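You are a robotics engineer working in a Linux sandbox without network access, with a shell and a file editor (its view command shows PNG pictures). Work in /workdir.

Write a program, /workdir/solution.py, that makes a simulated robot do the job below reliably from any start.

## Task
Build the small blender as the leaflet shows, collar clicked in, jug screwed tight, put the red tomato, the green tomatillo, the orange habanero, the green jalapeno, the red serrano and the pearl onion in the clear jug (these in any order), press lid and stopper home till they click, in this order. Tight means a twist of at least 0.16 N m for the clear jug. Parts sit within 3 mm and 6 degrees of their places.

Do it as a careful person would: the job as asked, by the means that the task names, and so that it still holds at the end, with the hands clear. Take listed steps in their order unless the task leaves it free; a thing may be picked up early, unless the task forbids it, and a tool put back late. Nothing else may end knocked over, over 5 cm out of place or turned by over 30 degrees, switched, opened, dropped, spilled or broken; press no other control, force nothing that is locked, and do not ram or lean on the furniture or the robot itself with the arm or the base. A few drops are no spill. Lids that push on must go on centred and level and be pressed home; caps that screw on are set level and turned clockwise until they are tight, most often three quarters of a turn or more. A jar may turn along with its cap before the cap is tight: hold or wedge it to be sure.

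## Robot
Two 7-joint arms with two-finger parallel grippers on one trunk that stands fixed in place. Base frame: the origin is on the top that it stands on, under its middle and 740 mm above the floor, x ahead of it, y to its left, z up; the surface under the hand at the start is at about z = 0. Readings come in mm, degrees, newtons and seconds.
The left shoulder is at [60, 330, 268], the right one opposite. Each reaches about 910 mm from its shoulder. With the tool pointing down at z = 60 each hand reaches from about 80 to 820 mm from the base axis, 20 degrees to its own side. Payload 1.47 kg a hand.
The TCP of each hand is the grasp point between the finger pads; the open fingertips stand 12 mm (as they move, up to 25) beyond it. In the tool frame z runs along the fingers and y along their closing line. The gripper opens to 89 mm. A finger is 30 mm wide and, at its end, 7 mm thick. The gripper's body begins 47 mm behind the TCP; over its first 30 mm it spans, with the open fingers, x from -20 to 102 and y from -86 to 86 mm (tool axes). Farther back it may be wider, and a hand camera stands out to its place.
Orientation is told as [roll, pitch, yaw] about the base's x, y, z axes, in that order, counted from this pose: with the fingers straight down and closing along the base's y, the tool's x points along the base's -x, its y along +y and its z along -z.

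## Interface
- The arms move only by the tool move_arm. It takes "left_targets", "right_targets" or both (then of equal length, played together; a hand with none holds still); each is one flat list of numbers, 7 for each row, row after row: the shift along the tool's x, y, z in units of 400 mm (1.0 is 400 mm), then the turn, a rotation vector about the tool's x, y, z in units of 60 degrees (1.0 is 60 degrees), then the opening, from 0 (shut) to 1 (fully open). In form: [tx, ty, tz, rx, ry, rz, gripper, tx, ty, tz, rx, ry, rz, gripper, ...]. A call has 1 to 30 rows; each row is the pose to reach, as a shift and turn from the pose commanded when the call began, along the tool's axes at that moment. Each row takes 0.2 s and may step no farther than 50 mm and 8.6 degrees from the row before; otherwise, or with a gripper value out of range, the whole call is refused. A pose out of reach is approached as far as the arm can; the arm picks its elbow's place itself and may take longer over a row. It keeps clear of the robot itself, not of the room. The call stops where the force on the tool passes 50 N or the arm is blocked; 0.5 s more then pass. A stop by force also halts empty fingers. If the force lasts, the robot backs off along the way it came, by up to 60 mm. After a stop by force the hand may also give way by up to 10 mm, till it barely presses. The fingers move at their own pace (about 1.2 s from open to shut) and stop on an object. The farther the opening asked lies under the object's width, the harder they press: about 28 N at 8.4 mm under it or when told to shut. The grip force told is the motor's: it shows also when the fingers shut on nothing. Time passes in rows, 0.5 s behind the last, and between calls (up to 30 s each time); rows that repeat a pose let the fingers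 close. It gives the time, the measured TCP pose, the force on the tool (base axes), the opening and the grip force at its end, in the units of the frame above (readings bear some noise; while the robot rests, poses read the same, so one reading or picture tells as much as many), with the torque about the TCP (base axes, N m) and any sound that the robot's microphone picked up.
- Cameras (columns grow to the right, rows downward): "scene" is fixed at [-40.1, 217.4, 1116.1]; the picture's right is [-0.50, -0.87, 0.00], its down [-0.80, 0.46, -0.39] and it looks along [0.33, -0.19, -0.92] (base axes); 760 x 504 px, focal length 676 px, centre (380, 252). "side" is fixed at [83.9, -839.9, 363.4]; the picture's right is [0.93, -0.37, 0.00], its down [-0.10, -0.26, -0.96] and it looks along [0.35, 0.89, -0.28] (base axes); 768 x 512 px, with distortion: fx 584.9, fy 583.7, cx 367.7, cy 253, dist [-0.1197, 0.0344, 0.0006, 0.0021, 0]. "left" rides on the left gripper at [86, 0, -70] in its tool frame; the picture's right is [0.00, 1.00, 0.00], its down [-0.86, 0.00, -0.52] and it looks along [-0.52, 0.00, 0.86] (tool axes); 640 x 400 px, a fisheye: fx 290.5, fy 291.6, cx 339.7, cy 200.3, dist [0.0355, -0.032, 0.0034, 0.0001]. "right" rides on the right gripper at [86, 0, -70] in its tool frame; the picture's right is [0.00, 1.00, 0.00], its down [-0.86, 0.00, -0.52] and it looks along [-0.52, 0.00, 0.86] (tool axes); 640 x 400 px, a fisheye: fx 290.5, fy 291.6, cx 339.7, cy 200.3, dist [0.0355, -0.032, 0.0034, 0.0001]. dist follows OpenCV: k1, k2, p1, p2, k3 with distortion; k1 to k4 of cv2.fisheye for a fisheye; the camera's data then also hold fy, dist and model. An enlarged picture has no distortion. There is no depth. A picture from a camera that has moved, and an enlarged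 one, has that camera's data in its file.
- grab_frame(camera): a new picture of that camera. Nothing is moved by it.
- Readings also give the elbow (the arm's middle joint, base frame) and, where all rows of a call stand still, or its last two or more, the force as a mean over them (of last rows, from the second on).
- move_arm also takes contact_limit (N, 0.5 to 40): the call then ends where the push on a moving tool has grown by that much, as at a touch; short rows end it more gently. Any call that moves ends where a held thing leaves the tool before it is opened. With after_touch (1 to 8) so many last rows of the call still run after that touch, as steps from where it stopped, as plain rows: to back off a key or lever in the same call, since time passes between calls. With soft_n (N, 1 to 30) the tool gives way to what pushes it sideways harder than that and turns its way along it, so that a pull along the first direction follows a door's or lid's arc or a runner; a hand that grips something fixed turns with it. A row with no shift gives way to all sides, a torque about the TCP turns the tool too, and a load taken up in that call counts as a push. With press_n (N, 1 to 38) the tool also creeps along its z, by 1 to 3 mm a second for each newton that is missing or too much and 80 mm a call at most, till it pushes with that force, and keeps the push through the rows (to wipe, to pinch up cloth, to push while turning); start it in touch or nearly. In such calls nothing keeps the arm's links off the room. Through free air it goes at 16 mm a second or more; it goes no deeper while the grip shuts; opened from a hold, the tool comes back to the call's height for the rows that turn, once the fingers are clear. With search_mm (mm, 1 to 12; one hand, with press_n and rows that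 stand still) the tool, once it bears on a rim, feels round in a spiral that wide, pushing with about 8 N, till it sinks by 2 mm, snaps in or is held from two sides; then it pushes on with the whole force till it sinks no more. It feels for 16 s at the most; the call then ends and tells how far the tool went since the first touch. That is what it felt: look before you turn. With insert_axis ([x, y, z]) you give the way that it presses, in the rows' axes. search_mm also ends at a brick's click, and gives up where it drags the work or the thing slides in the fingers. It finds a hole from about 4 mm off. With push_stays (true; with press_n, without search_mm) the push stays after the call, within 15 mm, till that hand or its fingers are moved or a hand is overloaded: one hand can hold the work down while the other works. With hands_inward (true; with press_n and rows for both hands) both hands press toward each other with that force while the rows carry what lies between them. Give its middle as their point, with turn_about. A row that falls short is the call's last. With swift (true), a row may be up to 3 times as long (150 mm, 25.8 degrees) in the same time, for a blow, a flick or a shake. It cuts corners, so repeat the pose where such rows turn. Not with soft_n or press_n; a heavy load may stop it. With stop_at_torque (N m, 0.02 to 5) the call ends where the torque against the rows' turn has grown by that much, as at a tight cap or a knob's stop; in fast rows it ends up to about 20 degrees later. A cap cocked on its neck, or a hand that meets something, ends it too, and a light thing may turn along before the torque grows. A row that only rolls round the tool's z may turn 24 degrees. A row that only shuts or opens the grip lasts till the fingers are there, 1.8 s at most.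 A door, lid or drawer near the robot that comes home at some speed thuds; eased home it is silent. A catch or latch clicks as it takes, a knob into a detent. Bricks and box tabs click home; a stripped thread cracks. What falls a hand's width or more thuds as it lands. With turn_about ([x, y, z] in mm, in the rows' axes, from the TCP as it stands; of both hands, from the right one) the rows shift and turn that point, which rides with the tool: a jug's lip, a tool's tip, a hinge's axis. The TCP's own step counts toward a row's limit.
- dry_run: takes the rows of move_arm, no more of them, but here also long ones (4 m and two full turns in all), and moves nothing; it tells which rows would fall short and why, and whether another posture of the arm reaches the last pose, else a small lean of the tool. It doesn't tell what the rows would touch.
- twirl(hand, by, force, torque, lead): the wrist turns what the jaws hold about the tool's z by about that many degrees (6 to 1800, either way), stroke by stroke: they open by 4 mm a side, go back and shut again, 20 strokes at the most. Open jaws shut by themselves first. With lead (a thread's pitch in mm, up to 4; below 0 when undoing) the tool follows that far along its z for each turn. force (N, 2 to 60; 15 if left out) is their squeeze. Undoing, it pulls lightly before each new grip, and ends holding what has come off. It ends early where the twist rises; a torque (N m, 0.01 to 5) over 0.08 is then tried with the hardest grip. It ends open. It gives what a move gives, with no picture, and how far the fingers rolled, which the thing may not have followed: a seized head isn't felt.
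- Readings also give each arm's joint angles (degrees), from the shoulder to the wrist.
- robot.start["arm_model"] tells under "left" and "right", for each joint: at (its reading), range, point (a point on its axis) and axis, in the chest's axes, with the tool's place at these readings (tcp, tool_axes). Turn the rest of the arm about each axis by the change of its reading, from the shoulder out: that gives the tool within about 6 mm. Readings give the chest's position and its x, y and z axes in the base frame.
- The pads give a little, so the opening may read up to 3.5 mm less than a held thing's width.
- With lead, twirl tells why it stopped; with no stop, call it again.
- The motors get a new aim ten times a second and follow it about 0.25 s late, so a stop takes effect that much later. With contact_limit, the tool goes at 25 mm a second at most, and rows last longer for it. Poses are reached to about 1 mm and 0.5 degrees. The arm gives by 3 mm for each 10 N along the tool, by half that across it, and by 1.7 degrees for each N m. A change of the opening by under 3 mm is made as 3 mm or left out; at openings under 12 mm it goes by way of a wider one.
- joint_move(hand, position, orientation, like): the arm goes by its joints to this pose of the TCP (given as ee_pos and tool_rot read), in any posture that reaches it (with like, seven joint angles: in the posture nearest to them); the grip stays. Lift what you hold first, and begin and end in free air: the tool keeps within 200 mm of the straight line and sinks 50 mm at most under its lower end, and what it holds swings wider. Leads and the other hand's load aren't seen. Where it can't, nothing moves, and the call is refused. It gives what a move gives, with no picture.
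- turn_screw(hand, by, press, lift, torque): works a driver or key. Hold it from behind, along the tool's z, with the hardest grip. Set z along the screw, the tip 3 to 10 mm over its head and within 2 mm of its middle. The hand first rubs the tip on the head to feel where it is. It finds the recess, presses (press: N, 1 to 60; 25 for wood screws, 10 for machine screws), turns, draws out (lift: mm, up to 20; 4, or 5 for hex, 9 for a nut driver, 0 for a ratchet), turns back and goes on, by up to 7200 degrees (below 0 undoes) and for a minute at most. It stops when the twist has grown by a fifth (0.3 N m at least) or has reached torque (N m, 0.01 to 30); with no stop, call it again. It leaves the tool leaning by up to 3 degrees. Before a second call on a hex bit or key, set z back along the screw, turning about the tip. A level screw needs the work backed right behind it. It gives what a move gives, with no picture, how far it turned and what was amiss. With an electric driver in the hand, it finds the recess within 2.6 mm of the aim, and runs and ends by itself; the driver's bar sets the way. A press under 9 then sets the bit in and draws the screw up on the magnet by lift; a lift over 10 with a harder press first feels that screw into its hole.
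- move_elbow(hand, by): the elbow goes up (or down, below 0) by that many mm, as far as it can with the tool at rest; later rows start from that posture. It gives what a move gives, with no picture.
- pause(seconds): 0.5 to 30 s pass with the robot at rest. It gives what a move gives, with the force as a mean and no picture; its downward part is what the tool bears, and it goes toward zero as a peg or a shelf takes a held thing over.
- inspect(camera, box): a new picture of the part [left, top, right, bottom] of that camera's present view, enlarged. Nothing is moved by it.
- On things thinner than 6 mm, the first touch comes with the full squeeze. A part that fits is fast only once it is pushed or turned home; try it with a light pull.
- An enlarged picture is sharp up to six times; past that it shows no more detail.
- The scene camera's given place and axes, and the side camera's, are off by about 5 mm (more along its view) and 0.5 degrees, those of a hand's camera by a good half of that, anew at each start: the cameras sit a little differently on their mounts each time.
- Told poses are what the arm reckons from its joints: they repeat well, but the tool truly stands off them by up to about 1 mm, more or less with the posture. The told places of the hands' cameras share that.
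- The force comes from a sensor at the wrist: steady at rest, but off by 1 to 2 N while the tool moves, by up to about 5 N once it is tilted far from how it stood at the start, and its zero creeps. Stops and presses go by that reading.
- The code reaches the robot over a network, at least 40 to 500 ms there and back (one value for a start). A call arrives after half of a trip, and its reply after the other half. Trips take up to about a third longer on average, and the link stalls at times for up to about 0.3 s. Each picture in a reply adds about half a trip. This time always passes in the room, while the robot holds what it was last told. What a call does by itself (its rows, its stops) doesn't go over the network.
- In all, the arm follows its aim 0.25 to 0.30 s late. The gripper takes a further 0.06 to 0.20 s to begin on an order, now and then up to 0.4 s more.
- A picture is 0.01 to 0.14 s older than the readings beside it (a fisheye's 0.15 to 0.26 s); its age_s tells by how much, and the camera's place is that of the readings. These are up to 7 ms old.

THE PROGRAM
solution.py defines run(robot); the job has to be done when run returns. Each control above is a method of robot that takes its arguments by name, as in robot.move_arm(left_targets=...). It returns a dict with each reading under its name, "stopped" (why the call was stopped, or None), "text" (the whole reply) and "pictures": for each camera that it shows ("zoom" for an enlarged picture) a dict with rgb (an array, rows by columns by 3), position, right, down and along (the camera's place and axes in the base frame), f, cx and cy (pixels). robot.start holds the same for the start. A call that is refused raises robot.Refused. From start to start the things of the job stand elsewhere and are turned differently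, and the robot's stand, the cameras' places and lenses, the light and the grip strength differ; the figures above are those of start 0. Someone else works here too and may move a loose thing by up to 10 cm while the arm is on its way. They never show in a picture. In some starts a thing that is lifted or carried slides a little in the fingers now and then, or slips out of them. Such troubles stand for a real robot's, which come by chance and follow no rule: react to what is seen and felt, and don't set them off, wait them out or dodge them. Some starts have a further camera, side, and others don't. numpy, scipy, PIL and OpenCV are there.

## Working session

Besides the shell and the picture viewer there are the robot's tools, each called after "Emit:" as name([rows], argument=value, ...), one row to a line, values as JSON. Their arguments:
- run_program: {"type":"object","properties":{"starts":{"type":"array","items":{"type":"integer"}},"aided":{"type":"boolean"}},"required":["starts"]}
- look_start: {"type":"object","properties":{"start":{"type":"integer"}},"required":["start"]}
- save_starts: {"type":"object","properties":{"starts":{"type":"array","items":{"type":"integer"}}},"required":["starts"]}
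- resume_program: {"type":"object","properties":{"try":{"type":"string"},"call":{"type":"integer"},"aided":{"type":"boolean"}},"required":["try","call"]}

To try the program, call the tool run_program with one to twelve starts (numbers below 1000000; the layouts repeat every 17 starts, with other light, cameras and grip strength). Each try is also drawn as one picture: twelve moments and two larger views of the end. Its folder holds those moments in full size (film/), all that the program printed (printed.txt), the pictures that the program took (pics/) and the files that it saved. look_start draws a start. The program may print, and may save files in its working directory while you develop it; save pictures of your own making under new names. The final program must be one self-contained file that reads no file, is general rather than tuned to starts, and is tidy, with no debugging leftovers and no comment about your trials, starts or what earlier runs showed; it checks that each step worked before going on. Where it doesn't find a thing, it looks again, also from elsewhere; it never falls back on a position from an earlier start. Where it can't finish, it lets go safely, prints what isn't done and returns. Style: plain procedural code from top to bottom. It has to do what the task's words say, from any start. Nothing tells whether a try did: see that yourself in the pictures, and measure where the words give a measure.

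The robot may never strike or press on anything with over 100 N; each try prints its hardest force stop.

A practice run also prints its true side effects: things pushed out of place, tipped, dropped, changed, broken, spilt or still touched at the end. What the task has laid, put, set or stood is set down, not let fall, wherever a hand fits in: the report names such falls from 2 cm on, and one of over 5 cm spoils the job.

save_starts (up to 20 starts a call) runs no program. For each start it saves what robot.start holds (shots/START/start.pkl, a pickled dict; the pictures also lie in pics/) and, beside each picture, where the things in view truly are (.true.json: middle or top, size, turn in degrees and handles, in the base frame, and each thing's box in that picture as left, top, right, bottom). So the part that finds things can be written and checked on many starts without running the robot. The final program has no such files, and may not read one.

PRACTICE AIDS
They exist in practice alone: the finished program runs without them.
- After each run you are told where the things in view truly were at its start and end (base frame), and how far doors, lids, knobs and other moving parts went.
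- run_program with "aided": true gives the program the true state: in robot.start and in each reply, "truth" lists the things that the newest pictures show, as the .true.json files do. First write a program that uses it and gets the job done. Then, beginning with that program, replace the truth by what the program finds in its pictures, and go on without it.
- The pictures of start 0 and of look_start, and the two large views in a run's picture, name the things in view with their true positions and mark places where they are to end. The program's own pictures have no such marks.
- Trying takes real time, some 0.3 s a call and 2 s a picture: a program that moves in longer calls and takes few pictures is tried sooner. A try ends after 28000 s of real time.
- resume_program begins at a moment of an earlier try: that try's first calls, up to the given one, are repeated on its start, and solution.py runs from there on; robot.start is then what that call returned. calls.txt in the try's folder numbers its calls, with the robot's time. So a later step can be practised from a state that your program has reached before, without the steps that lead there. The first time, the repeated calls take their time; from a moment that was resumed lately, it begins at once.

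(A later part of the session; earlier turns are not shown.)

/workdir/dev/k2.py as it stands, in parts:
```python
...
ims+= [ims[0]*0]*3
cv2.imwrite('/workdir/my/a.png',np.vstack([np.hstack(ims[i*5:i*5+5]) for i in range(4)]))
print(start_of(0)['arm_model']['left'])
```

```bash
mkdir -p /workdir/src && cd /workdir && cat > src/a_base.py <<'E'
"""Builds the small blender, fills it with the vegetables and closes it.

Lengths are in mm, angles in degrees and forces in N. A pose is a 4 x 4 matrix.
A part's own frame has its origin in the middle of its foot and z along its axis.
"""
import cv2
import numpy as np
from scipy import ndimage, optimize
from scipy.spatial.transform import Rotation

HANDS = ("left", "right")
X, Y, Z = np.eye(3)
FULL_OPENING = 88.8
TRAVEL_HEIGHT = 350
VEGETABLES = ("tomato", "tomatillo", "onion", "habanero", "jalapeno", "serrano")

# Cylinders round each thing, for keeping clear of it: x of the axis, radius, foot, top.
BULK = {
    "motor": [(0, 80, 0, 50), (0, 62, 0, 92), (0, 38, 0, 104)],
    "collar": [(0, 38, 0, 8), (0, 29, 0, 20)],
    "rotor": [(0, 24, 0, 20), (0, 7, 0, 37)],
    "gasket": [(0, 24, 0, 4)],
    "jug": [(0, 25, 0, 20), (0, 46, 25, 80), (0, 52, 80, 149), (70, 12, 40, 135), (92, 10, 40, 135)],
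    "lid": [(0, 57, 0, 13), (0, 23, 0, 28)],
    "stopper": [(0, 19, 0, 24)],
    "tomato": [(0, 21, 0, 36)],
    "tomatillo": [(0, 19, 0, 31)],
    "onion": [(0, 17, 0, 31)],
    "habanero": [(0, 15, 0, 30)],
    "jalapeno": [(-15, 11, 0, 20), (0, 11, 0, 20), (15, 11, 0, 20)],
    "serrano": [(-17, 9, 0, 16), (0, 9, 0, 16), (17, 9, 0, 16)],
}

state = {}
things = {}


# ---------------------------------------------------------------- geometry

def unit(vector):
    return vector / np.linalg.norm(vector, axis=-1, keepdims=True)


def wrap(angle, period=360):
    return (angle + period / 2) % period - period / 2


def bearing(vector):
    return np.degrees(np.arctan2(vector[..., 1], vector[..., 0]))


def slant(pose):
    """The angle between a pose's z and the vertical."""
    return np.degrees(np.arccos(np.clip(pose[2, 2], -1, 1)))


def shift(*by):
    pose = np.eye(4)
    pose[:3, 3] = np.hstack(by)
    return pose


def turn(axis, angle=1):
    pose = np.eye(4)
    pose[:3, :3] = Rotation.from_rotvec(np.multiply(axis, angle), degrees=True).as_matrix()
    return pose


def placed(pose, position):
    return shift(position - pose[:3, 3]) @ pose


def carry(pose, points):
    return np.asarray(points) @ pose[:3, :3].T + pose[:3, 3]


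def relative(origin, pose):
    return np.linalg.inv(origin) @ pose


def rotation_of(pose):
    return Rotation.from_matrix(pose[..., :3, :3]).as_rotvec(degrees=True)


def between(start, end, share):
    step = relative(start, end)
    return start @ shift(share * step[:3, 3]) @ turn(rotation_of(step), share)


def downward(heading, pitch=0):
    """Fingers down, the camera's side toward heading; pitch swings the tips to that side."""
    return turn(Z, heading) @ turn(Y, -pitch) @ turn(X, 180)


def tip_reach(opening):
    """How far the fingertips stand beyond the TCP."""
    return np.sqrt(55 ** 2 - (opening / 2 - 8.9) ** 2) - 30


# ---------------------------------------------------------------- robot calls

def call(name, **arguments):
    reply = getattr(state["robot"], name)(**arguments)
    if "left_ee_pos" in reply:
        state["reading"] = reply
        state["heard"] += str(reply.get("heard") or "")
    return reply


def read(hand, name):
    return np.array(state["reading"][f"{hand}_{name}"], float)


def tool(hand):
    pose = shift(read(hand, "ee_pos"))
    angles = Rotation.from_euler("xyz", read(hand, "tool_rot"), degrees=True)
    pose[:3, :3] = angles.as_matrix() @ np.diag([-1.0, 1, -1])
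    return pose


def force(hand):
    return read(hand, "mean force" if f"{hand}_mean force" in state["reading"] else "contact_force")


def row(hand, step, opening=None):
    opening = state["opening"][hand] if opening is None else opening
    return [*step[:3, 3] / 400, *rotation_of(step) / 60, np.clip(opening / FULL_OPENING, 0, 1)]


def play(hand, rows, **options):
    """Runs the rows; true if they ran to their end."""
    reply = call("move_arm", **{f"{hand}_targets": np.ravel(rows).tolist()}, **options)
    return not reply["stopped"] and "out of reach" not in reply["text"]


def move(hand, goal, pace=40, hold=0, **options):
    """Moves the tool straight to a pose, at most pace mm a row."""
    step = relative(tool(hand), goal)
    count = int(max(np.linalg.norm(step[:3, 3]) / pace, np.linalg.norm(rotation_of(step)) / 7)) + 1
    if count + hold > 30:
        halfway = between(tool(hand), goal, 0.5)
        return move(hand, halfway, pace, **options) and move(hand, goal, pace, hold, **options)
    shares = np.minimum(np.arange(1, count + hold + 1) / count, 1)
    return play(hand, [row(hand, between(np.eye(4), step, share)) for share in shares], **options)


def nudge(hand, by, **options):
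    return move(hand, shift(by) @ tool(hand), **options)


def settle(hand, goal, within=0.3, pace=15):
    """Moves to a pose and works off what friction in the joints leaves."""
    for _ in range(5):
        if not move(hand, goal, pace, hold=1):
            return False
        if np.linalg.norm(tool(hand)[:3, 3] - goal[:3, 3]) < within:
            break
    return True


def wait(hand, rows=3, **options):
    return play(hand, [row(hand, np.eye(4))] * rows, **options)


def set_opening(hand, opening):
    state["opening"][hand] = opening
    wait(hand, 1)
    return float(read(hand, "grip_width"))


# ---------------------------------------------------------------- planning

def shoulder(hand):
    return np.add(state["arms"][hand]["point"][0], read_chest())


def read_chest():
    return np.array(state["reading"]["chest position"])


def arm_frames(hand, joints):
    """Tool poses, and the joints' places and axes, for an array of postures."""
    arm = state["arms"][hand]
    pose = np.tile(shift(read_chest()), (len(joints), 1, 1))
    points, axes = np.zeros((2, len(joints), 7, 3))
    for i, (point, axis) in enumerate(zip(np.array(arm["point"]), unit(np.array(arm["axis"])))):
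        points[:, i] = pose[:, :3, :3] @ point + pose[:, :3, 3]
        axes[:, i] = pose[:, :3, :3] @ axis
        swing = Rotation.from_rotvec(np.outer(joints[:, i] - arm["at"][i], axis), degrees=True)
        pose[:, :3, :3] = pose[:, :3, :3] @ swing.as_matrix()
        pose[:, :3, 3] = points[:, i] - pose[:, :3, :3] @ point
    end = shift(arm["tcp"])
    end[:3, :3] = np.transpose(arm["tool_axes"])
    return pose @ end, points, axes


def plain_postures(hand, poses):
    """Elbow-up postures from which to start the search for the poses."""
    side = 1 if hand == "right" else -1
    azimuth = bearing(poses[:, :3, 3] - 200 * poses[:, :3, 2] - shoulder(hand))
    heading = np.degrees(np.arctan2(poses[:, 1, 0] + poses[:, 0, 1], poses[:, 0, 0] - poses[:, 1, 1]))
    joints = np.tile([0.0, 0, 0, 110, 0, 70, 0], (len(poses), 1))
    joints[:, 0] = side * azimuth
    joints[:, 6] = np.clip(side * wrap(azimuth - heading), -160, 160)
    return joints


def solve_postures(hand, poses, joints):
    """Damped inverse kinematics; gives the postures and how far each misses its pose."""
    low, high = np.transpose(state["arms"][hand]["range"])
    for count in range(24):
        now, points, axes = arm_frames(hand, joints)
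        miss = np.hstack([poses[:, :3, 3] - now[:, :3, 3], 3.5 * rotation_of(poses @ np.linalg.inv(now))])
        size = np.linalg.norm(miss, axis=1)
        effect = np.dstack([np.cross(axes, now[:, None, :3, 3] - points), 200 * axes])
        inverse = effect @ np.linalg.inv(effect.transpose(0, 2, 1) @ effect + 100 * np.eye(6))
        relax = np.radians(joints) * [0, 0, -0.3, 0, -0.1, 0, 0] * (count < 16)
        wanted = miss * np.minimum(1, 150 / (size + 1e-6))[:, None] - np.einsum("nj,njk->nk", relax, effect)
        joints = np.clip(joints + np.degrees(relax + np.einsum("njk,nk->nj", inverse, wanted)), low + 3, high - 3)
    return joints, size


def hand_balls(opening):
    """Balls round the fingers, the gripper, its camera and the wrist: x, y, z, radius."""
    tip, half = tip_reach(opening), opening / 2
    balls = [(x, half + 3.5, tip - 4, 4) for x in (-11, 0, 11)]
    balls += [(x, half + 7, tip - z, 8) for x in (-7, 7) for z in (20, 36)]
    balls += [(0, 41 + 0.31 * opening, z, 17) for z in (-42, -68)] + [(0, 18, -92, 38)]
    balls += [(x, -y, z, radius) for x, y, z, radius in balls]
    return np.array(balls + [(85, 0, -78, 27), (50, 0, -110, 22), (0, 0, -150, 46), (0, 0, -205, 50)])


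def clearance(balls, ignore=()):
    """The least gap between each set of balls and the table or the things on it."""
    centres, radii = balls[..., :3], balls[..., 3]
    gaps = np.where(radii > 5, centres[..., 2], np.inf)
    for name in things.keys() - set(ignore):
        x, y, z = np.moveaxis(carry(np.linalg.inv(things[name]), centres), -1, 0)
        for middle, radius, foot, top in BULK[name]:
            out, over = np.hypot(x - middle, y) - radius, np.maximum(z - top, foot - z)
            gap = np.hypot(np.maximum(out, 0), np.maximum(over, 0)) + np.minimum(np.maximum(out, over), 0)
            gaps = np.minimum(gaps, gap)
    return (gaps - radii).min(-1)


def above(hand, pose, height=TRAVEL_HEIGHT):
    """The pose raised to travelling height, at a distance from the shoulder that suits the arm."""
    outward = (pose[:3, 3] - 200 * pose[:3, 2] - shoulder(hand)) * [1, 1, 0]
    distance = np.linalg.norm(outward)
    inward = outward * (np.clip(distance, 260, 560) / distance - 1)
    return shift(inward + Z * max(0, height - pose[2, 3])) @ pose


def option(hand, path, opening, cost=0, **notes):
    return dict(hand=hand, path=path, opening=opening, cost=cost, **notes)


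def rank(options, ignore=()):
    """Sorts ways through a path of poses by posture and clearance, and drops those that won't do."""
    for hand in HANDS:
        own = [way for way in options if way["hand"] == hand]
        if not own:
            continue
        paths = np.array([way["path"] for way in own])
        balls = np.array([hand_balls(way["opening"]) for way in own])
        low, high = np.transpose(state["arms"][hand]["range"])
        joints = plain_postures(hand, paths[:, 0])
        worst, tightest = np.zeros(len(own)), np.full(len(own), np.inf)
        for i, poses in enumerate(paths.transpose(1, 0, 2, 3)):
            joints, miss = solve_postures(hand, poses, joints)
            if i == 0:
                first = joints
            points = arm_frames(hand, joints)[1]
            centres = np.einsum("nij,nbj->nbi", poses[:, :3, :3], balls[..., :3]) + poses[:, None, :3, 3]
            arm = [share * points[:, 3] + (1 - share) * points[:, 4] for share in (0, 0.3, 0.6, 1)]
            body = np.dstack([centres, balls[..., 3]])
            whole = np.hstack([body, np.dstack([np.stack(arm, 1), np.full((len(own), 4), 58)])])
            from_base = (body[..., :3] - shoulder(hand))
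            from_base[..., 2] = np.maximum(from_base[..., 2] - 60, 0)
            base_gap = (np.linalg.norm(from_base, axis=-1) - body[..., 3]).min(1) - 70
            tightest = np.min([tightest, clearance(whole, ignore), base_gap], axis=0)
            margin = np.minimum(joints - low, high - joints)
            stretch = np.linalg.norm(points[:, 4] - shoulder(hand), axis=1)
            strain = ((np.maximum(14 - margin, 0) / 6) ** 2).sum(1) + (np.maximum(stretch - 520, 0) / 70) ** 2
            strain += (joints[:, 2] / 35) ** 2 + (joints[:, 4] / 100) ** 2 + (joints[:, 6] / 85) ** 4
            strain += (np.maximum(20 - joints[:, 5], 0) / 20) ** 2
            worst = np.maximum(worst, np.where(miss < 1.5, strain, np.inf))
        for way, strain, gap, joints in zip(own, worst, tightest, first):
            way["joints"] = joints
            way["cost"] += strain + (max(18 - gap, 0) / 6) ** 2 if gap > 0 else np.inf
    return sorted((way for way in options if way["cost"] < np.inf), key=lambda way: way["cost"])


def rise(hand, height=TRAVEL_HEIGHT):
    """Goes up to travelling height, the first stretch straight."""
    if tool(hand)[2, 3] < height - 60:
        nudge(hand, Z * min(110, height - 60 - tool(hand)[2, 3]))
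    if tool(hand)[2, 3] < height - 25:
        move(hand, above(hand, tool(hand), height))


def swing(hand, pose, joints):
    """Goes by the joints to a pose in free air; false if the robot can't."""
    angles = Rotation.from_matrix(pose[:3, :3] @ np.diag([-1.0, 1, -1])).as_euler("xyz", degrees=True)
    try:
        call("joint_move", hand=hand, position=pose[:3, 3].tolist(), orientation=angles.tolist(), like=joints.tolist())
    except state["robot"].Refused:
        return False
    return np.linalg.norm(tool(hand)[:3, 3] - pose[:3, 3]) < 10


def park(hand):
    """Takes a hand out to its own side, clear of the work."""
    heading = 40 if hand == "left" else -40
    pose = placed(downward(heading), shoulder(hand) + carry(turn(Z, heading), [310, 0, 130]))
    if np.linalg.norm(tool(hand)[:3, 3] - pose[:3, 3]) > 30:
        rise(hand)
        swing(hand, pose, solve_postures(hand, pose[None], plain_postures(hand, pose[None]))[0][0])


def reaches(hand, path):
    """Asks the robot whether the hand gets through the path from where it is."""
    rows = [row(hand, relative(tool(hand), pose)) for pose in path]
    reply = call("dry_run", **{f"{hand}_targets": np.ravel(rows).tolist()})
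    return not reply.get(f"{hand} hand would fall short")


def start_on(options, ignore=(), alone=True):
    """Brings a hand to the start of the best way that the robot can follow, and gives that way."""
    for way in rank(options, ignore)[:8]:
        hand = way["hand"]
        if alone:
            park(HANDS[hand == "left"])
        rise(hand, min(TRAVEL_HEIGHT, way["path"][0][2, 3]))
        if swing(hand, way["path"][0], way["joints"]) and (len(way["path"]) == 1 or reaches(hand, way["path"][1:])):
            return way
    return None


def begin(robot):
    things.clear()
    state.update(robot=robot, reading=robot.start, arms=robot.start["arm_model"], heard="",
                 opening=dict.fromkeys(HANDS, FULL_OPENING), mount=dict.fromkeys(HANDS, np.eye(4)))
E
cat > dev/t1.py <<'E'
import sys,time,pickle; sys.path.insert(0,'/workdir/src')
from a_base import *
class R: start=pickle.load(open('/workdir/shots/1/start.pkl','rb'))
begin(R); np.set_printoptions(precision=1,suppress=True,linewidth=200)
for w in (0,6,30,60,88.8): print(w,tip_reach(w),12+np.sqrt(55**2-(35.465-(88.8-w)/2)**2)-42.04)
for h in HANDS:
    print(tool(h)[:3]); print(arm_frames(h,read(h,'joint angles')[None])[0][0][:3])
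for r in (140,170,200,300,500,650,700):
    t=time.time(); ops=[]
    for hd in range(0,360,15):
        for pt in (0,-10,-20,10,20):
            g=shift(60+r,330,38)@downward(hd,pt); ops.append(option('left',[above('left',g),shift(0,0,100)@g,g],60,(pt/15)**2,hd=hd,pt=pt))
    rk=rank(ops); print(r,len(rk),round(time.time()-t,2),[(w['hd'],w['pt'],round(w['cost'],1)) for w in rk[:5]],rk[0]['joints'] if rk else '')
E
python3 dev/t1.py
```

```text
0 24.275132427291233 24.22938156087647
6 24.682629783140463 24.63884211466077
30 24.66068056656448 24.62457513783493
60 20.79163316925338 20.76615882941752
88.8 12.008927622589937 11.998479694203972
[[ -1.   -0.    0.  496.6]
 [ -0.    1.    0.  -22.6]
 [  0.    0.   -1.  313.6]]
[[ -1.   -0.   -0.  497.1]
 [ -0.    1.    0.  -22.6]
 [  0.    0.   -1.  313.5]]
[[  -1.    -0.     0.    94.9]
 [  -0.     1.     0.  -728.9]
 [   0.     0.    -1.   304.7]]
[[  -1.    -0.    -0.    94.2]
 [  -0.     1.     0.  -728.9]
 [   0.     0.    -1.   304.8]]
140 3 0.08 [(0, -20, np.float64(4.5)), (345, -20, np.float64(4.7)), (15, -20, np.float64(4.7))] [  0.  -37.8   0.  128.1   0.  109.8   0. ]
170 17 0.07 [(0, -20, np.float64(2.2)), (345, -20, np.float64(2.3)), (15, -20, np.float64(2.3)), (330, -20, np.float64(2.7)), (30, -20, np.float64(2.7))] [  0.  -37.8   0.  128.1   0.  109.8   0. ]
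200 36 0.08 [(0, -20, np.float64(1.8)), (345, -20, np.float64(1.8)), (15, -20, np.float64(1.8)), (330, -20, np.float64(1.8)), (30, -20, np.float64(1.8))] [  0.  -36.2   0.  127.1   0.  109.1   0. ]
300 114 0.07 [(0, 0, np.float64(0.0)), (345, 0, np.float64(0.0)), (15, 0, np.float64(0.0)), (330, 0, np.float64(0.0)), (30, 0, np.float64(0.0))] [  0.  -34.5   0.  127.8  -0.   86.6   0. ]
500 115 0.08 [(0, 0, np.float64(0.1)), (345, 0, np.float64(0.1)), (15, 0, np.float64(0.1)), (330, 0, np.float64(0.1)), (30, 0, np.float64(0.1))] [ 0.   4.5  0.  91.6 -0.  83.9  0. ]
650 106 0.08 [(0, 0, np.float64(0.9)), (345, 0, np.float64(0.9)), (15, 0, np.float64(0.9)), (330, 0, np.float64(0.9)), (30, 0, np.float64(0.9))] [ 0.  17.7  0.  74.3  0.  88.   0. ]
700 77 0.08 [(0, 10, np.float64(1.5)), (345, 10, np.float64(1.5)), (15, 10, np.float64(1.5)), (330, 10, np.float64(1.7)), (30, 10, np.float64(1.7))] [ 0.  15.4 -0.  80.2 -0.  74.3  0. ]
```

```bash
cd /workdir && cat > dev/gt.py <<'E'
# truth -> part poses (dev only)
import json,glob,numpy as np
from scipy.spatial.transform import Rotation as _R
TN={'teal motor unit':'motor','black jug collar':'collar','steel rotor':'rotor','red gasket':'gasket','clear jug':'jug','teal jug lid':'lid','black lid stopper':'stopper','red tomato':'tomato','green tomatillo':'tomatillo','orange habanero':'habanero','green jalapeno':'jalapeno','red serrano':'serrano','pearl onion':'onion','blender leaflet':'leaflet','yellow prep board':'board'}
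def _rot(ax,a): return _R.from_rotvec(np.array(ax,float)*a,degrees=True).as_matrix()
def truth_file(n):
    return [t for f in glob.glob(f'/workdir/shots/{n%17}/pics/*.true.json') for t in json.load(open(f))['things']]
def true_poses(lst):
    out={}
    for t in lst:
        if t['name'] not in TN or 'centre' not in t: continue
        n=TN[t['name']]; c=np.array(t['centre'],float); P=np.eye(4); R=_rot([0,0,1],t['yaw'])
        if n=='jug':
            if t['tilt']>45: R=_rot([0,0,1],t['yaw']+2)@_rot([1,0,0],t['tilt'])@_rot([0,0,1],-25)
            c=c-R@[22.7,0,75]
        elif n=='motor': c=c+R@[0,3.5,0]; c[2]=0
        else: c[2]-=t['size'][2]/2
        P[:3,:3]=R; P[:3,3]=c; out[n]=P
    return out
E
cat > dev/t2.py <<'E'
import sys,time,pickle; sys.path.insert(0,'/workdir/src'); sys.path.insert(0,'/workdir/dev')
from a_base import *; from gt import *
class R: start=pickle.load(open('/workdir/shots/1/start.pkl','rb'))
begin(R); np.set_printoptions(precision=0,suppress=True,linewidth=200)
def rim_grip(around,lean,flip):
    return turn(Z,around)@shift(48,0,149)@turn(Y,6.5)@shift(0,0,-4)@turn(X,lean)@downward(90+180*flip)
def opts(J):
    ops=[]
    for around in range(0,360,10):
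        if abs(wrap(around))<35: continue
        for lean in (-55,-45,-35,35,45,55):
            for flip in (0,1):
                G=rim_grip(around,lean,flip); g=J@G
                if g[2,2]>-0.35: continue
                top=G[2,0]>0
                pre=g@shift(0,0,-50)
                for h in HANDS:
                    ops.append(option(h,[above(h,pre),shift(0,0,80)@pre,pre,g],36,((abs(lean)-45)/10)**2,ar=around,lean=lean,top=top))
    return ops
rng=np.random.default_rng(0)
for s in range(17):
    T=true_poses(truth_file(s)); things.clear(); things.update({k:v for k,v in T.items() if k in('motor','jug')})
    rk=rank(opts(T['jug']),['jug'])
    f=lambda ws:[(w['hand'][0],w['ar'],w['lean'],float(round(w['cost'],1))) for w in ws[:2]]
    print(s,T['jug'][:3,3],'camtop',f([w for w in rk if w['top']]),'camlow',f([w for w in rk if not w['top']]))
    c=[]
    for k in range(12):
        a=rng.uniform(0,6.3); d=rng.uniform(40,100); J=shift(d*np.cos(a),d*np.sin(a),0)@T['jug']; things['jug']=J
        rk=rank(opts(J),['jug']); c.append([min([w['cost'] for w in rk if w['top']==t]+[99]) for t in (True,False)])
    print('     moved',np.array(c).T.tolist().__repr__() if 0 else np.array(c).T[0],np.array(c).T[1])
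E
python3 dev/t2.py
```

```text
0 [360. 509.  47.] camtop [('l', 210, 45, 0.1), ('l', 220, 45, 0.2)] camlow [('l', 140, 45, 3.6), ('l', 150, 45, 3.6)]
     moved [0. 0. 0. 0. 0. 0. 0. 0. 0. 0. 0. 0.] [4. 4. 4. 3. 2. 4. 4. 4. 5. 3. 4. 3.]
1 [524. 232.  47.] camtop [('r', 180, 45, 1.1), ('r', 170, 45, 1.3)] camlow [('r', 70, -45, 0.7), ('r', 80, -45, 0.8)]
     moved [1. 2. 1. 1. 1. 1. 1. 2. 1. 1. 1. 1.] [1. 1. 1. 1. 1. 1. 1. 1. 1. 1. 1. 1.]
2 [155. 252.  46.] camtop [('l', 40, -45, 0.0), ('l', 210, 45, 0.0)] camlow [('l', 90, -45, 3.5), ('l', 90, -35, 4.4)]
     moved [0. 0. 0. 0. 0. 0. 0. 0. 0. 0. 0. 0.] [6. 3. 4. 4. 3. 4. 4. 5. 4. 5. 4. 2.]
3 [325.  79.  47.] camtop [('l', 200, 45, 0.3), ('l', 190, 45, 0.3)] camlow [('l', 90, -45, 1.0), ('l', 80, -45, 1.4)]
     moved [0. 0. 0. 0. 0. 0. 0. 0. 0. 0. 0. 0.] [1. 1. 1. 1. 1. 1. 1. 1. 2. 1. 2. 2.]
4 [405. 518.  47.] camtop [('l', 40, -45, 0.3), ('l', 210, 45, 0.4)] camlow [('l', 140, 45, 0.9), ('r', 200, 45, 1.0)]
     moved [0. 0. 0. 0. 0. 0. 0. 0. 0. 0. 0. 0.] [1. 1. 1. 1. 1. 1. 1. 1. 1. 1. 1. 1.]
5 [361. 162.  57.] camtop [('l', 200, 45, 0.3), ('l', 190, 45, 0.4)] camlow [('l', 80, -45, 1.8), ('l', 90, -55, 2.2)]
     moved [0. 0. 0. 0. 0. 0. 1. 0. 1. 0. 0. 0.] [2. 2. 2. 2. 2. 2. 2. 2. 2. 2. 2. 2.]
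6 [365. 172.  47.] camtop [('l', 190, 45, 0.2), ('l', 180, 45, 0.2)] camlow [('l', 90, -45, 2.9), ('l', 70, -45, 3.1)]
     moved [0. 0. 0. 0. 0. 0. 0. 0. 0. 0. 0. 0.] [2. 4. 2. 4. 4. 4. 3. 3. 3. 1. 3. 4.]
7 [317. 287.  46.] camtop [('l', 90, -45, 1.6), ('l', 140, 45, 1.6)] camlow [('l', 140, 45, 8.6), ('r', 210, 55, 8.7)]
     moved [2. 0. 1. 2. 1. 3. 2. 1. 1. 0. 0. 1.] [10.  6.  8. 10.  6. 10.  9.  9.  8.  6.  6.  8.]
8 [448.  76.  47.] camtop [('l', 190, 45, 0.4), ('l', 200, 45, 0.5)] camlow [('l', 90, -45, 0.8), ('l', 80, -45, 1.0)]
     moved [0. 0. 0. 0. 0. 0. 0. 0. 0. 0. 0. 0.] [1. 1. 1. 1. 1. 1. 1. 1. 1. 1. 2. 1.]
9 [330. 232.  47.] camtop [('l', 210, 45, 0.1), ('l', 200, 45, 0.1)] camlow [('r', 140, 45, 0.8), ('r', 150, 45, 1.0)]
     moved [0. 0. 0. 0. 0. 0. 0. 0. 0. 0. 0. 0.] [1. 1. 1. 1. 1. 1. 1. 1. 1. 1. 1. 1.]
10 [507. 250.  47.] camtop [('r', 180, 45, 0.9), ('r', 170, 45, 1.0)] camlow [('r', 60, -45, 0.9), ('r', 70, -45, 0.9)]
     moved [1. 1. 1. 1. 1. 1. 1. 1. 1. 1. 1. 1.] [1. 1. 1. 1. 1. 1. 1. 1. 1. 1. 1. 1.]
11 [528. 238.  46.] camtop [('l', 50, -45, 0.3), ('l', 210, 45, 0.3)] camlow [('r', 140, 45, 0.8), ('r', 150, 45, 0.9)]
     moved [0. 0. 0. 0. 0. 0. 0. 0. 0. 0. 0. 0.] [1. 1. 1. 1. 1. 1. 1. 1. 1. 1. 1. 1.]
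12 [468. 464.  45.] camtop [('l', 210, 45, 0.2), ('l', 50, -45, 0.3)] camlow [('r', 200, 45, 2.2), ('r', 210, 45, 2.3)]
     moved [0. 0. 0. 0. 0. 0. 0. 0. 0. 0. 0. 0.] [2. 2. 2. 2. 3. 1. 3. 3. 1. 1. 3. 3.]
13 [433. 349.  47.] camtop [('l', 140, 45, 1.2), ('l', 150, 45, 1.2)] camlow [('l', 60, -55, 9.8), ('l', 50, -45, 10.3)]
     moved [1. 1. 1. 3. 1. 2. 1. 3. 1. 2. 1. 3.] [ 8.  7.  8. 13.  6. 11.  8. 12. 10. 12.  8. 14.]
14 [535. 444.  47.] camtop [('r', 180, 45, 3.4), ('r', 170, 45, 3.6)] camlow [('l', 140, 45, 1.3), ('l', 150, 45, 1.5)]
     moved [3. 5. 5. 2. 2. 5. 3. 4. 2. 5. 2. 4.] [1. 2. 1. 1. 1. 2. 2. 1. 1. 1. 1. 1.]
15 [487. 413.  48.] camtop [('r', 150, 45, 2.4), ('r', 140, 45, 2.5)] camlow [('l', 90, -45, 1.3), ('l', 80, -45, 1.8)]
     moved [1. 2. 3. 2. 3. 2. 2. 1. 4. 2. 3. 2.] [2. 1. 1. 2. 1. 1. 1. 2. 1. 2. 1. 1.]
16 [405. 256.  47.] camtop [('l', 220, 45, 0.1), ('l', 70, -45, 0.2)] camlow [('r', 150, 45, 0.6), ('r', 160, 45, 0.8)]
     moved [1. 0. 1. 1. 0. 0. 0. 0. 0. 0. 0. 0.] [1. 1. 1. 1. 1. 1. 1. 1. 1. 1. 1. 1.]
```

```bash
cd /workdir && cat > src/b_view.py <<'E'


# ---------------------------------------------------------------- pictures

def as_view(picture, hand):
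    """A picture with its camera's pose in the frame of the tool that carries it."""
    camera = shift(picture["position"])
    camera[:3, :3] = np.transpose([picture["right"], picture["down"], picture["along"]])
    return dict(picture, hand=hand, tool=tool(hand), camera=relative(tool(hand), camera))


def eye(view):
    return view["tool"] @ state["mount"][view["hand"]] @ view["camera"]


def project(view, points):
    x, y, z = np.moveaxis(carry(np.linalg.inv(eye(view)), points), -1, 0)
    if view.get("model") == "fisheye":
        off = np.hypot(x, y) + 1e-9
        angle = np.minimum(np.arctan2(off, z), 1.4)
        scale = angle * np.polyval([*view["dist"][::-1], 1], angle ** 2) / off
    else:
        scale = 1 / np.maximum(z, 1)
    return np.stack([view["cx"] + view["f"] * x * scale, view["cy"] + view.get("fy", view["f"]) * y * scale], -1)


def wide_view(hand):
    wait(hand, 2)
    return as_view(call("grab_frame", camera=hand)["pictures"][hand], hand)


def close_view(hand, point, radius):
    """An enlarged picture of what lies within a radius of a point."""
    wait(hand, 2)
    lens = dict(state["lens"][hand], tool=tool(hand))
    corners = project(lens, point + radius * np.array([(1, 0), (-1, 0), (0, 1), (0, -1)]) @ eye(lens)[:3, :2].T)
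    size = np.array(lens["rgb"].shape[1::-1])
    first = np.clip(corners.min(0), 0, size - 40)
    box = np.hstack([first, np.clip(corners.max(0), first + 40, size)])
    return as_view(call("inspect", camera=hand, box=box.round().astype(int).tolist())["pictures"]["zoom"], hand)


def viewpoint(point, heading, pitch, distance):
    """The tool pose from which the hand's camera looks straight at a point."""
    pose = downward(heading, pitch)
    return placed(pose, point - carry(pose, np.array([86, 0, -70]) + distance * np.array([-0.517, 0, 0.856])))
E
python3 - <<'E'
import re
s=open('/workdir/src/a_base.py').read()
s+='''    state["lens"] = {hand: as_view(robot.start["pictures"][hand], hand) for hand in HANDS}
'''
open('/workdir/src/a_base.py','w').write(s)
E
cat > dev/dbg.py <<'E'


# ======== dev only
import sys,pickle,time
sys.path.insert(0,'/workdir/dev')
from gt import true_poses, truth_file, TN
np.set_printoptions(precision=2,suppress=True,linewidth=200)
LOG=[]; TRUE={}; TAG=['']; RAW={}
_call=call
def call(name,**k):
    r=_call(name,**k)
    t=r.get('truth')
    if t:
        t=t['things'] if isinstance(t,dict) else t
        TRUE.update(true_poses(t)); RAW.update({TN.get(x['name'],x['name']):x for x in t})
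    if 'left_ee_pos' in r and (r['stopped'] or 'out of reach' in r['text'] or r.get('heard')):
        print(f"      [{name} t={r['time_s']} stop={str(r['stopped'])[:100]} reach={'out of reach' in r['text']} heard={r.get('heard')}]")
    return r
def keep(v,tag,**k):
    d=dict(v); d['rgb']=cv2.imencode('.png',np.ascontiguousarray(v['rgb']))[1]; d.update(tag=tag,true=dict(TRUE),raw=dict(RAW),mount=state['mount'][v['hand']].copy(),width=float(read(v['hand'],'grip_width')),**k)
    with open('views.pkl','ab') as f: pickle.dump(d,f)
    return v
def start_no():
    import os
    return int(os.getcwd().split('start')[-1])
E
cat > dev/c1.py <<'E'
def vopts(P,hands,dist,pitches=(15,5,25),pref=None):
    ops=[]
    for h in hands:
        for hd in range(0,360,15):
            for pt in pitches:
                ops.append(option(h,[viewpoint(P,hd,pt,dist)],88.8,((pt-pitches[0])/10)**2+np.linalg.norm((P-shoulder(h))[:2])/300,hd=hd,pt=pt))
    return ops
def calib(h,name,P,rad):
    az=bearing(P-shoulder(h)); first=True
    for s,pt,d in ((-100,0,150),(0,0,150),(100,0,150),(50,28,260),(-50,28,160)):
        g=viewpoint(P,az+s,pt,d)
        rk=rank([option(h,[g],88.8)])
        if not rk: print('calib skip',h,name,s); continue
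        if first:
            if not start_on([option(h,[above(h,g),g],88.8)]): print('calib fail',h,name,s); continue
            first=False
        ok=move(h,g); keep(close_view(h,P,rad),f'cal {name}'); print('cal',h,name,s,ok,read(h,'joint angles'))
def run(robot):
    begin(robot); TRUE.update(true_poses(truth_file(start_no()))); t0=time.time()
    things.update({k:v for k,v in TRUE.items() if k in BULK})
    for h in HANDS: rise(h,380)
    for h in HANDS: park(h)
    for h,P,hd in (('left',[340,230,0],-10),('left',[340,60,0],-35),('right',[340,-430,0],-10),('right',[340,-200,0],25)):
        g=viewpoint(np.array(P,float),hd,12,540); w=start_on([option(h,[g],88.8)]); print('survey',h,g[:3,3],w is not None,read(h,'joint angles'))
        keep(wide_view(h),'survey')
    for n in ('collar','rotor','gasket','jug','motor','lid','stopper','tomato','onion','habanero','jalapeno'):
        P=carry(TRUE[n],[0,0,{'jug':75,'motor':92}.get(n,15)])
        w=start_on(vopts(P+[15,-10,0],HANDS,400 if n!='motor' else 340))
        if not w: print('no look',n); continue
        h=w['hand']; keep(close_view(h,P+[15,-10,0],160 if n=='jug' else 130),'look '+n); print('look',n,h,w['hd'],w['pt'],tool(h)[:3,3],read(h,'joint angles'))
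        if n=='motor': continue
        if n=='jug':
            g=viewpoint(P,w['hd'],w['pt'],250)
            if rank([option(h,[g],88.8)]): move(h,g); keep(close_view(h,P,120),'hover jug')
            continue
        ops=[]
        for hd in range(0,360,15):
            for pt in ((28,) if n=='gasket' else (0,-10,-20)):
                g=shift(P+[0,0,5])@downward(hd,pt)
                ops.append(option(h,[above(h,g),g@shift(0,0,-70) if n!='gasket' else shift(0,0,70)@g,shift(0,0,20)@g],70,(pt/15)**2,hd=hd,pt=pt))
        w=start_on(ops,[n])
        if not w: print('no hover',n); continue
        ok=move(h,w['path'][1]); keep(close_view(h,P,75 if n=='lid' else 50),'hover '+n); print('hover',n,w['hd'],w['pt'],ok,read(h,'joint angles'))
        if n in('gasket','lid') and start_no()%2==0: calib(h,n,P,45 if n=='gasket' else 75)
    for h in HANDS: calib(h,'motor',TRUE['motor'][:3,3]+[0,0,95],75)
    print('real',time.time()-t0)
E
cat > mk.sh <<'E'
#!/bin/bash
# mk.sh [dev script]: builds solution.py from src/, with the dev helpers if a script is named
cd /workdir
if [ -z "$1" ]; then cat src/*.py > solution.py; else cat src/*.py dev/dbg.py $(for f in "$@"; do echo dev/$f.py; done) > solution.py; fi
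python3 -m py_compile solution.py
E
./mk.sh c1
```

```text
(no output)
```

Emit:
run_program(starts=[0], aided=true)

```text
start 0: the program ran to its end; ended at 257 s after 200 calls; force stops 0; side effects: none; picture: runs/032_start0/film.png
truly, at the start (base frame, mm): teal motor unit middle [314.0, 85.0, 52.0], turned -72.0 degrees; steel rotor middle [447.0, 267.0, 27.0], turned 71.0 degrees; red gasket middle [288.0, 330.0, 18.0], turned -90.0 degrees; black jug collar middle [202.0, 312.0, 14.0], turned 176.0 degrees; clear jug middle [427.0, 469.0, 44.0], turned 42.0 degrees; red tomato middle [246.0, -355.0, 26.0], turned -123.0 degrees; mini jug top [382.0, 487.0, 50.0], turned 42.0 degrees; green tomatillo middle [314.0, -333.0, 23.0], turned -123.0 degrees; orange habanero middle [224.0, -289.0, 23.0], turned -123.0 degrees; green jalapeno middle [199.0, -213.0, 16.0], turned -64.0 degrees; red serrano middle [267.0, -190.0, 14.0], turned -83.0 degrees; pearl onion middle [292.0, -267.0, 24.0], turned -162.0 degrees; teal jug lid middle [409.0, -266.0, 22.0], turned 17.0 degrees; black lid stopper middle [350.0, -148.0, 20.0], turned 18.0 degrees; yellow prep board middle [370.0, 345.0, 10.0], turned -90.0 degrees; blender leaflet middle [620.0, 102.0, 133.0], turned -88.0 degrees
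truly, at the end (base frame, mm): teal motor unit middle [314.0, 85.0, 52.0], turned -72.0 degrees; steel rotor middle [447.0, 267.0, 27.0], turned 71.0 degrees; red gasket middle [288.0, 330.0, 18.0], turned -90.0 degrees; black jug collar middle [202.0, 312.0, 14.0], turned 176.0 degrees; clear jug middle [427.0, 469.0, 44.0], turned 42.0 degrees; red tomato middle [246.0, -355.0, 26.0], turned -123.0 degrees; mini jug top [382.0, 487.0, 50.0], turned 42.0 degrees; green tomatillo middle [314.0, -333.0, 23.0], turned -123.0 degrees; orange habanero middle [224.0, -289.0, 23.0], turned -123.0 degrees; green jalapeno middle [199.0, -213.0, 16.0], turned -64.0 degrees; red serrano middle [267.0, -190.0, 14.0], turned -83.0 degrees; pearl onion middle [292.0, -267.0, 24.0], turned -162.0 degrees; teal jug lid middle [409.0, -266.0, 22.0], turned 17.0 degrees; black lid stopper middle [350.0, -148.0, 20.0], turned 18.0 degrees; yellow prep board middle [370.0, 345.0, 10.0], turned -90.0 degrees; blender leaflet middle [620.0, 102.0, 133.0], turned -88.0 degrees
truly, parts that move: window handle turns from 0 (shut) to 90 (open) degrees: 0 at the start, 0 to 0 on the way, 0 at the end
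   53.3 -118.6]
cal left gasket -100 True [  -0.4  -38.    -2.3  174.5   -2.    43.7 -100.5]
cal left gasket 0 True [-15.4 -42.6  20.9 175.3  19.   47.1 -12.9]
cal left gasket 100 True [-32.5 -47.   43.8 172.3  39.3  52.6  74. ]
cal left gasket 50 True [ -4.6 -83.2  40.3 174.5  18.3  69.8  53.4]
calib skip left gasket -50
look jug left 15 15 [471.  457.5 348. ] [-17.9 -21.4   0.3 123.1   0.9  63.3  -3. ]
look motor left 315 15 [353.7  55.6 328.9] [ 41.9 -27.    0.8 130.6   0.9  61.4  -2.8]
look lid right 15 15 [ 468.2 -264.1  317.5] [  8.3 -24.5   0.1 130.5   1.8  59.2  -7.1]
hover lid 15 0 True [  8.3  -9.2   2.2 150.9   0.5  38.4  -5. ]
cal right lid -100 True [ 10.9  -6.1   0.7 151.3  -0.1  34.7 101. ]
cal right lid 0 True [ 17.1  -8.2  -6.9 153.4  -1.7  34.5   1.5]
cal right lid 100 True [ 23.7  -6.3 -15.  151.3  -2.8  34.9 -99.3]
cal right lid 50 True [ 17.7 -34.1 -24.2 159.8  18.4  41.1 -77.4]
cal right lid -50 True [ 17.9 -13.4   5.1 162.4 -55.8  28.7 111.8]
look stopper right 30 15 [ 404.6 -134.8  317.4] [ 28.8 -28.    0.5 133.2   0.6  60.1  -0.9]
hover stopper 30 0 True [ 30.4 -11.5   1.7 153.1   1.1  38.6   1.2]
look tomato right 345 15 [ 305.3 -377.   317.3] [ -9.9 -60.5   0.1 150.3  -1.1  75.3   5.4]
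hover tomato 330 -20 True [-13.3 -22.6  -1.9 161.7   5.2  60.6  12.1]
look onion right 15 15 [ 352.  -265.3  318.1] [ 11.8 -49.1   0.  145.8   0.9  68.5  -3.3]
hover onion 330 -10 True [  9.5 -25.8  -0.9 163.8   7.7  50.3  33.6]
look habanero right 15 15 [ 283.2 -286.8  317.2] [  9.7 -65.9   0.  152.    1.2  79.   -5.1]
hover habanero 330 -20 True [ -0.3 -30.9  -1.  167.5  10.2  61.4  22.5]
look jalapeno right 30 15 [ 253.8 -200.4  315.3] [ 33.5 -64.7   0.9 152.1  -0.3  77.7   4.2]
hover jalapeno 45 -20 True [ 40.2 -23.    1.6 162.1  -0.6  61.   -3.1]
cal left motor -100 True [  41.5  -15.8    0.8  146.4    0.    49.6 -101.2]
cal left motor 0 True [ 28.  -18.9  15.2 148.5   6.4  49.9  -5.2]
cal left motor 100 True [ 12.6 -18.7  31.7 146.3  12.5  50.4  91.6]
cal left motor 50 True [ 26.7 -44.1  30.6 152.4  -3.3  52.4  60.6]
cal left motor -50 True [ 71.5 -40.9 -50.1 163.5  -7.8  33.6 -61.2]
cal right motor -100 True [ 49.9   9.    9.9 119.1  -2.   51.8 102.9]
cal right motor 0 True [ 41.2   7.5  17.4 121.3  -2.6  51.5   1.7]
cal right motor 100 True [ 32.9   9.7  25.2 119.   -5.1  52.3 -97.1]
cal right motor 50 True [ 25.5 -10.1  19.7 128.6  35.7  53.1 -82.9]
cal right motor -50 True [-18.9 -32.5  87.6 138.7  14.9  30.1  51.8]
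real 454.990930557251
```

```bash
cd /workdir && cat > dev/ds.py <<'E'
import sys,glob,pickle,cv2,numpy as np,re
sys.path.insert(0,'/workdir/dev')
_src=''.join(open(f).read() for f in sorted(glob.glob('/workdir/src/*.py')))
exec(compile(_src,'src','exec'))
from gt import *
np.set_printoptions(precision=2,suppress=True,linewidth=200)
class _R0: start=pickle.load(open('/workdir/shots/1/start.pkl','rb'))
begin(_R0)
def load(run,tag=None):
    out=[]
    with open(f'{run}/views.pkl','rb') as f:
        while True:
            try: v=pickle.load(f)
            except EOFError: break
            if tag and not re.match(tag,v['tag']): continue
            v['rgb']=cv2.imdecode(v['rgb'],1); v['run']=run; v['start']=int(run.split('start')[-1]); out.append(v)
    return out
def runs(a,b=None): return [r for r in sorted(glob.glob('/workdir/runs/*_start*')) if a<=int(r.split('/')[-1].split('_')[0])<=(b or a) and glob.glob(r+'/views.pkl')]
def sheet(ims,out,cols=6,w=320,h=None,labels=None):
    h=h or w; T=[]
    for k,i in enumerate(ims):
        if i.ndim==2: i=np.dstack([i]*3)
        i=np.ascontiguousarray(np.clip(i,0,255).astype(np.uint8)); s=min(w/i.shape[1],h/i.shape[0]); i=cv2.resize(i,None,fx=s,fy=s,interpolation=cv2.INTER_AREA)
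        c=np.zeros((h,w,3),np.uint8); c[:i.shape[0],:i.shape[1]]=i[:h,:w]
        if labels: cv2.putText(c,str(labels[k]),(3,13),0,0.45,(0,0,0),3); cv2.putText(c,str(labels[k]),(3,13),0,0.45,(255,255,0),1)
        T.append(c)
    while len(T)%cols: T.append(np.zeros_like(T[0]))
    cv2.imwrite('/workdir/my/'+out,np.vstack([np.hstack(T[i:i+cols]) for i in range(0,len(T),cols)])[...,::-1])
E
python3 - <<'E'
exec(open('/workdir/dev/ds.py').read())
V=load(runs(32)[0]); print(len(V))
sheet([v['rgb'] for v in V[:4]],'m1.png',2,640,400)
sheet([v['rgb'] for v in V[4:]],'m2.png',9,215,labels=[v['tag'] for v in V[4:]])
E
```

```text
44
```

View /workdir/my/m1.png

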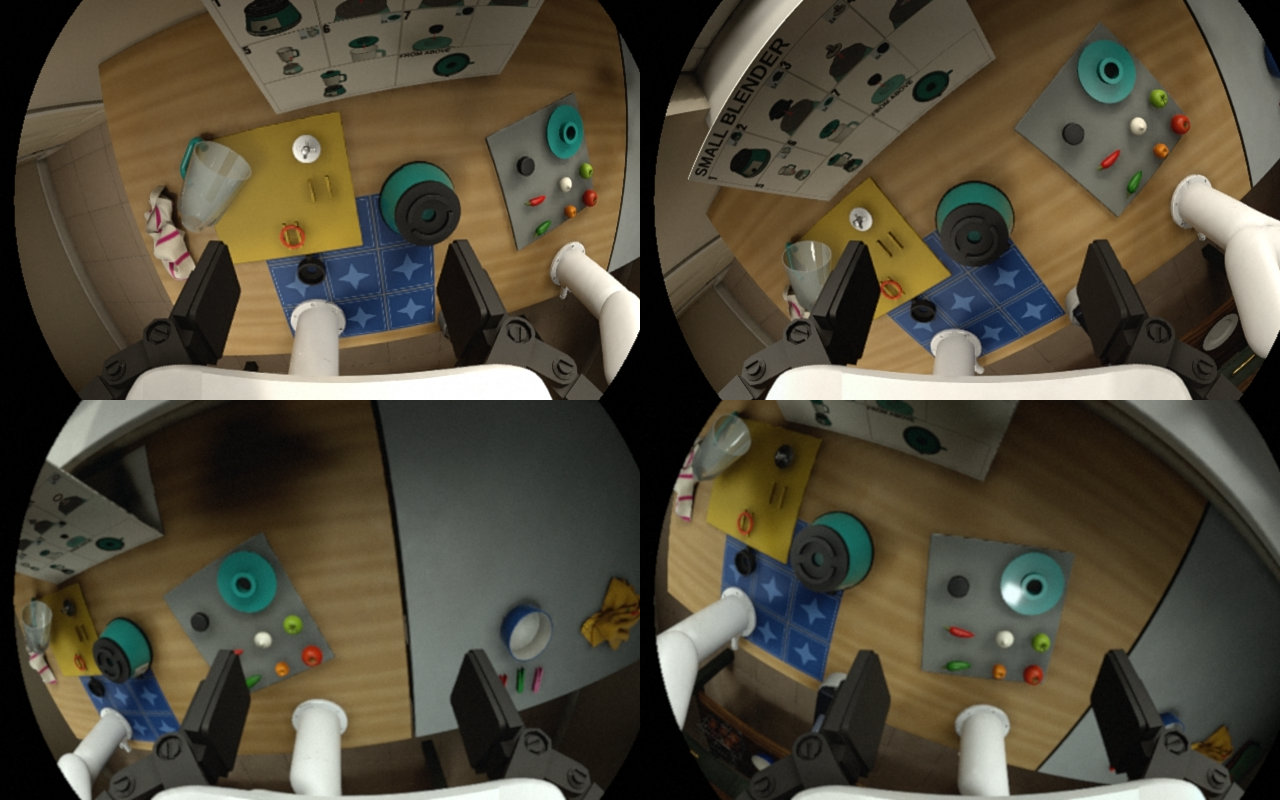

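View /workdir/my/m2.png

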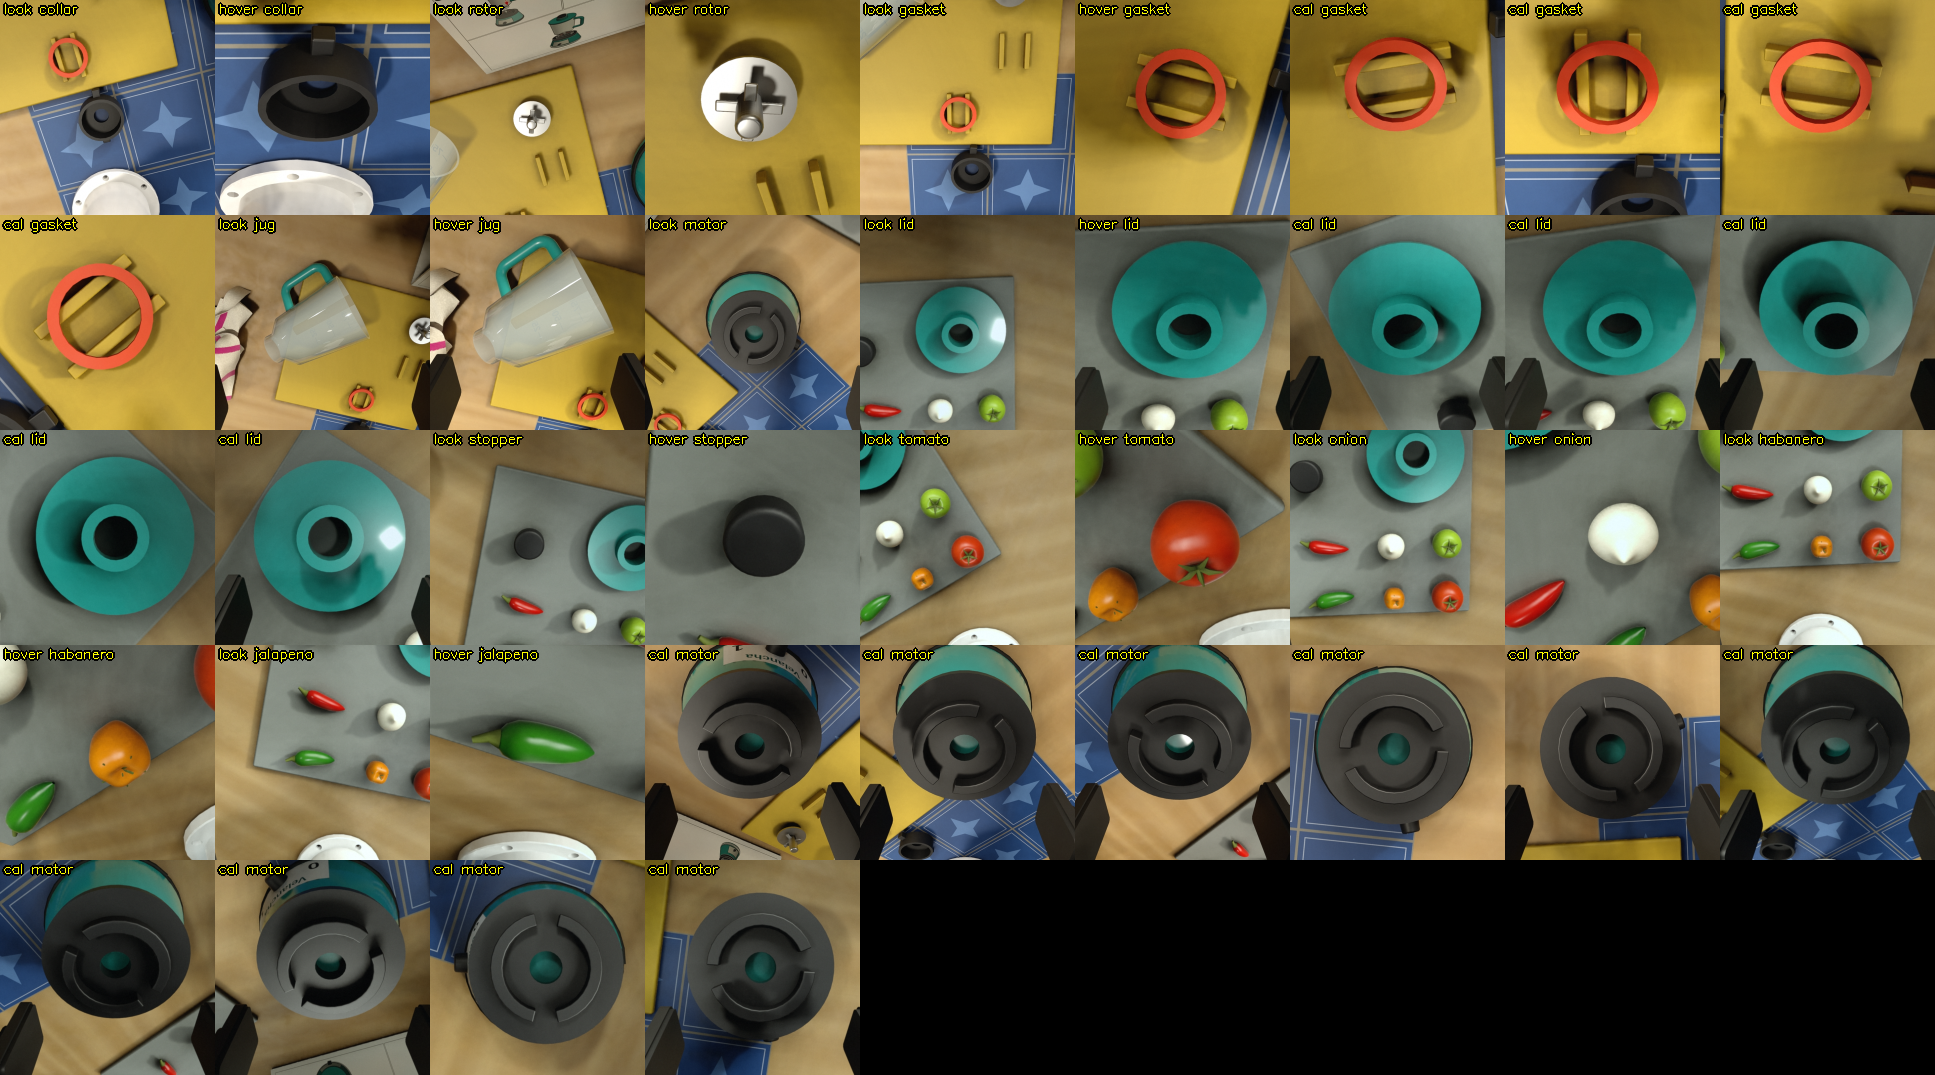

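```bash
cd /workdir && sed -i "s/print('survey'.*//; s/; print('look',n.*//; s/; print('hover',n.*//; s/; print('cal',h.*//" dev/c1.py && sed -i "s/'tomato','onion','habanero','jalapeno'/('tomato','onion','tomatillo')[start_no()%3],('habanero','jalapeno','serrano')[start_no()%3]/; s/start_no()%2==0/start_no()%3==0/" dev/c1.py && ./mk.sh c1
```

```text
(no output)
```

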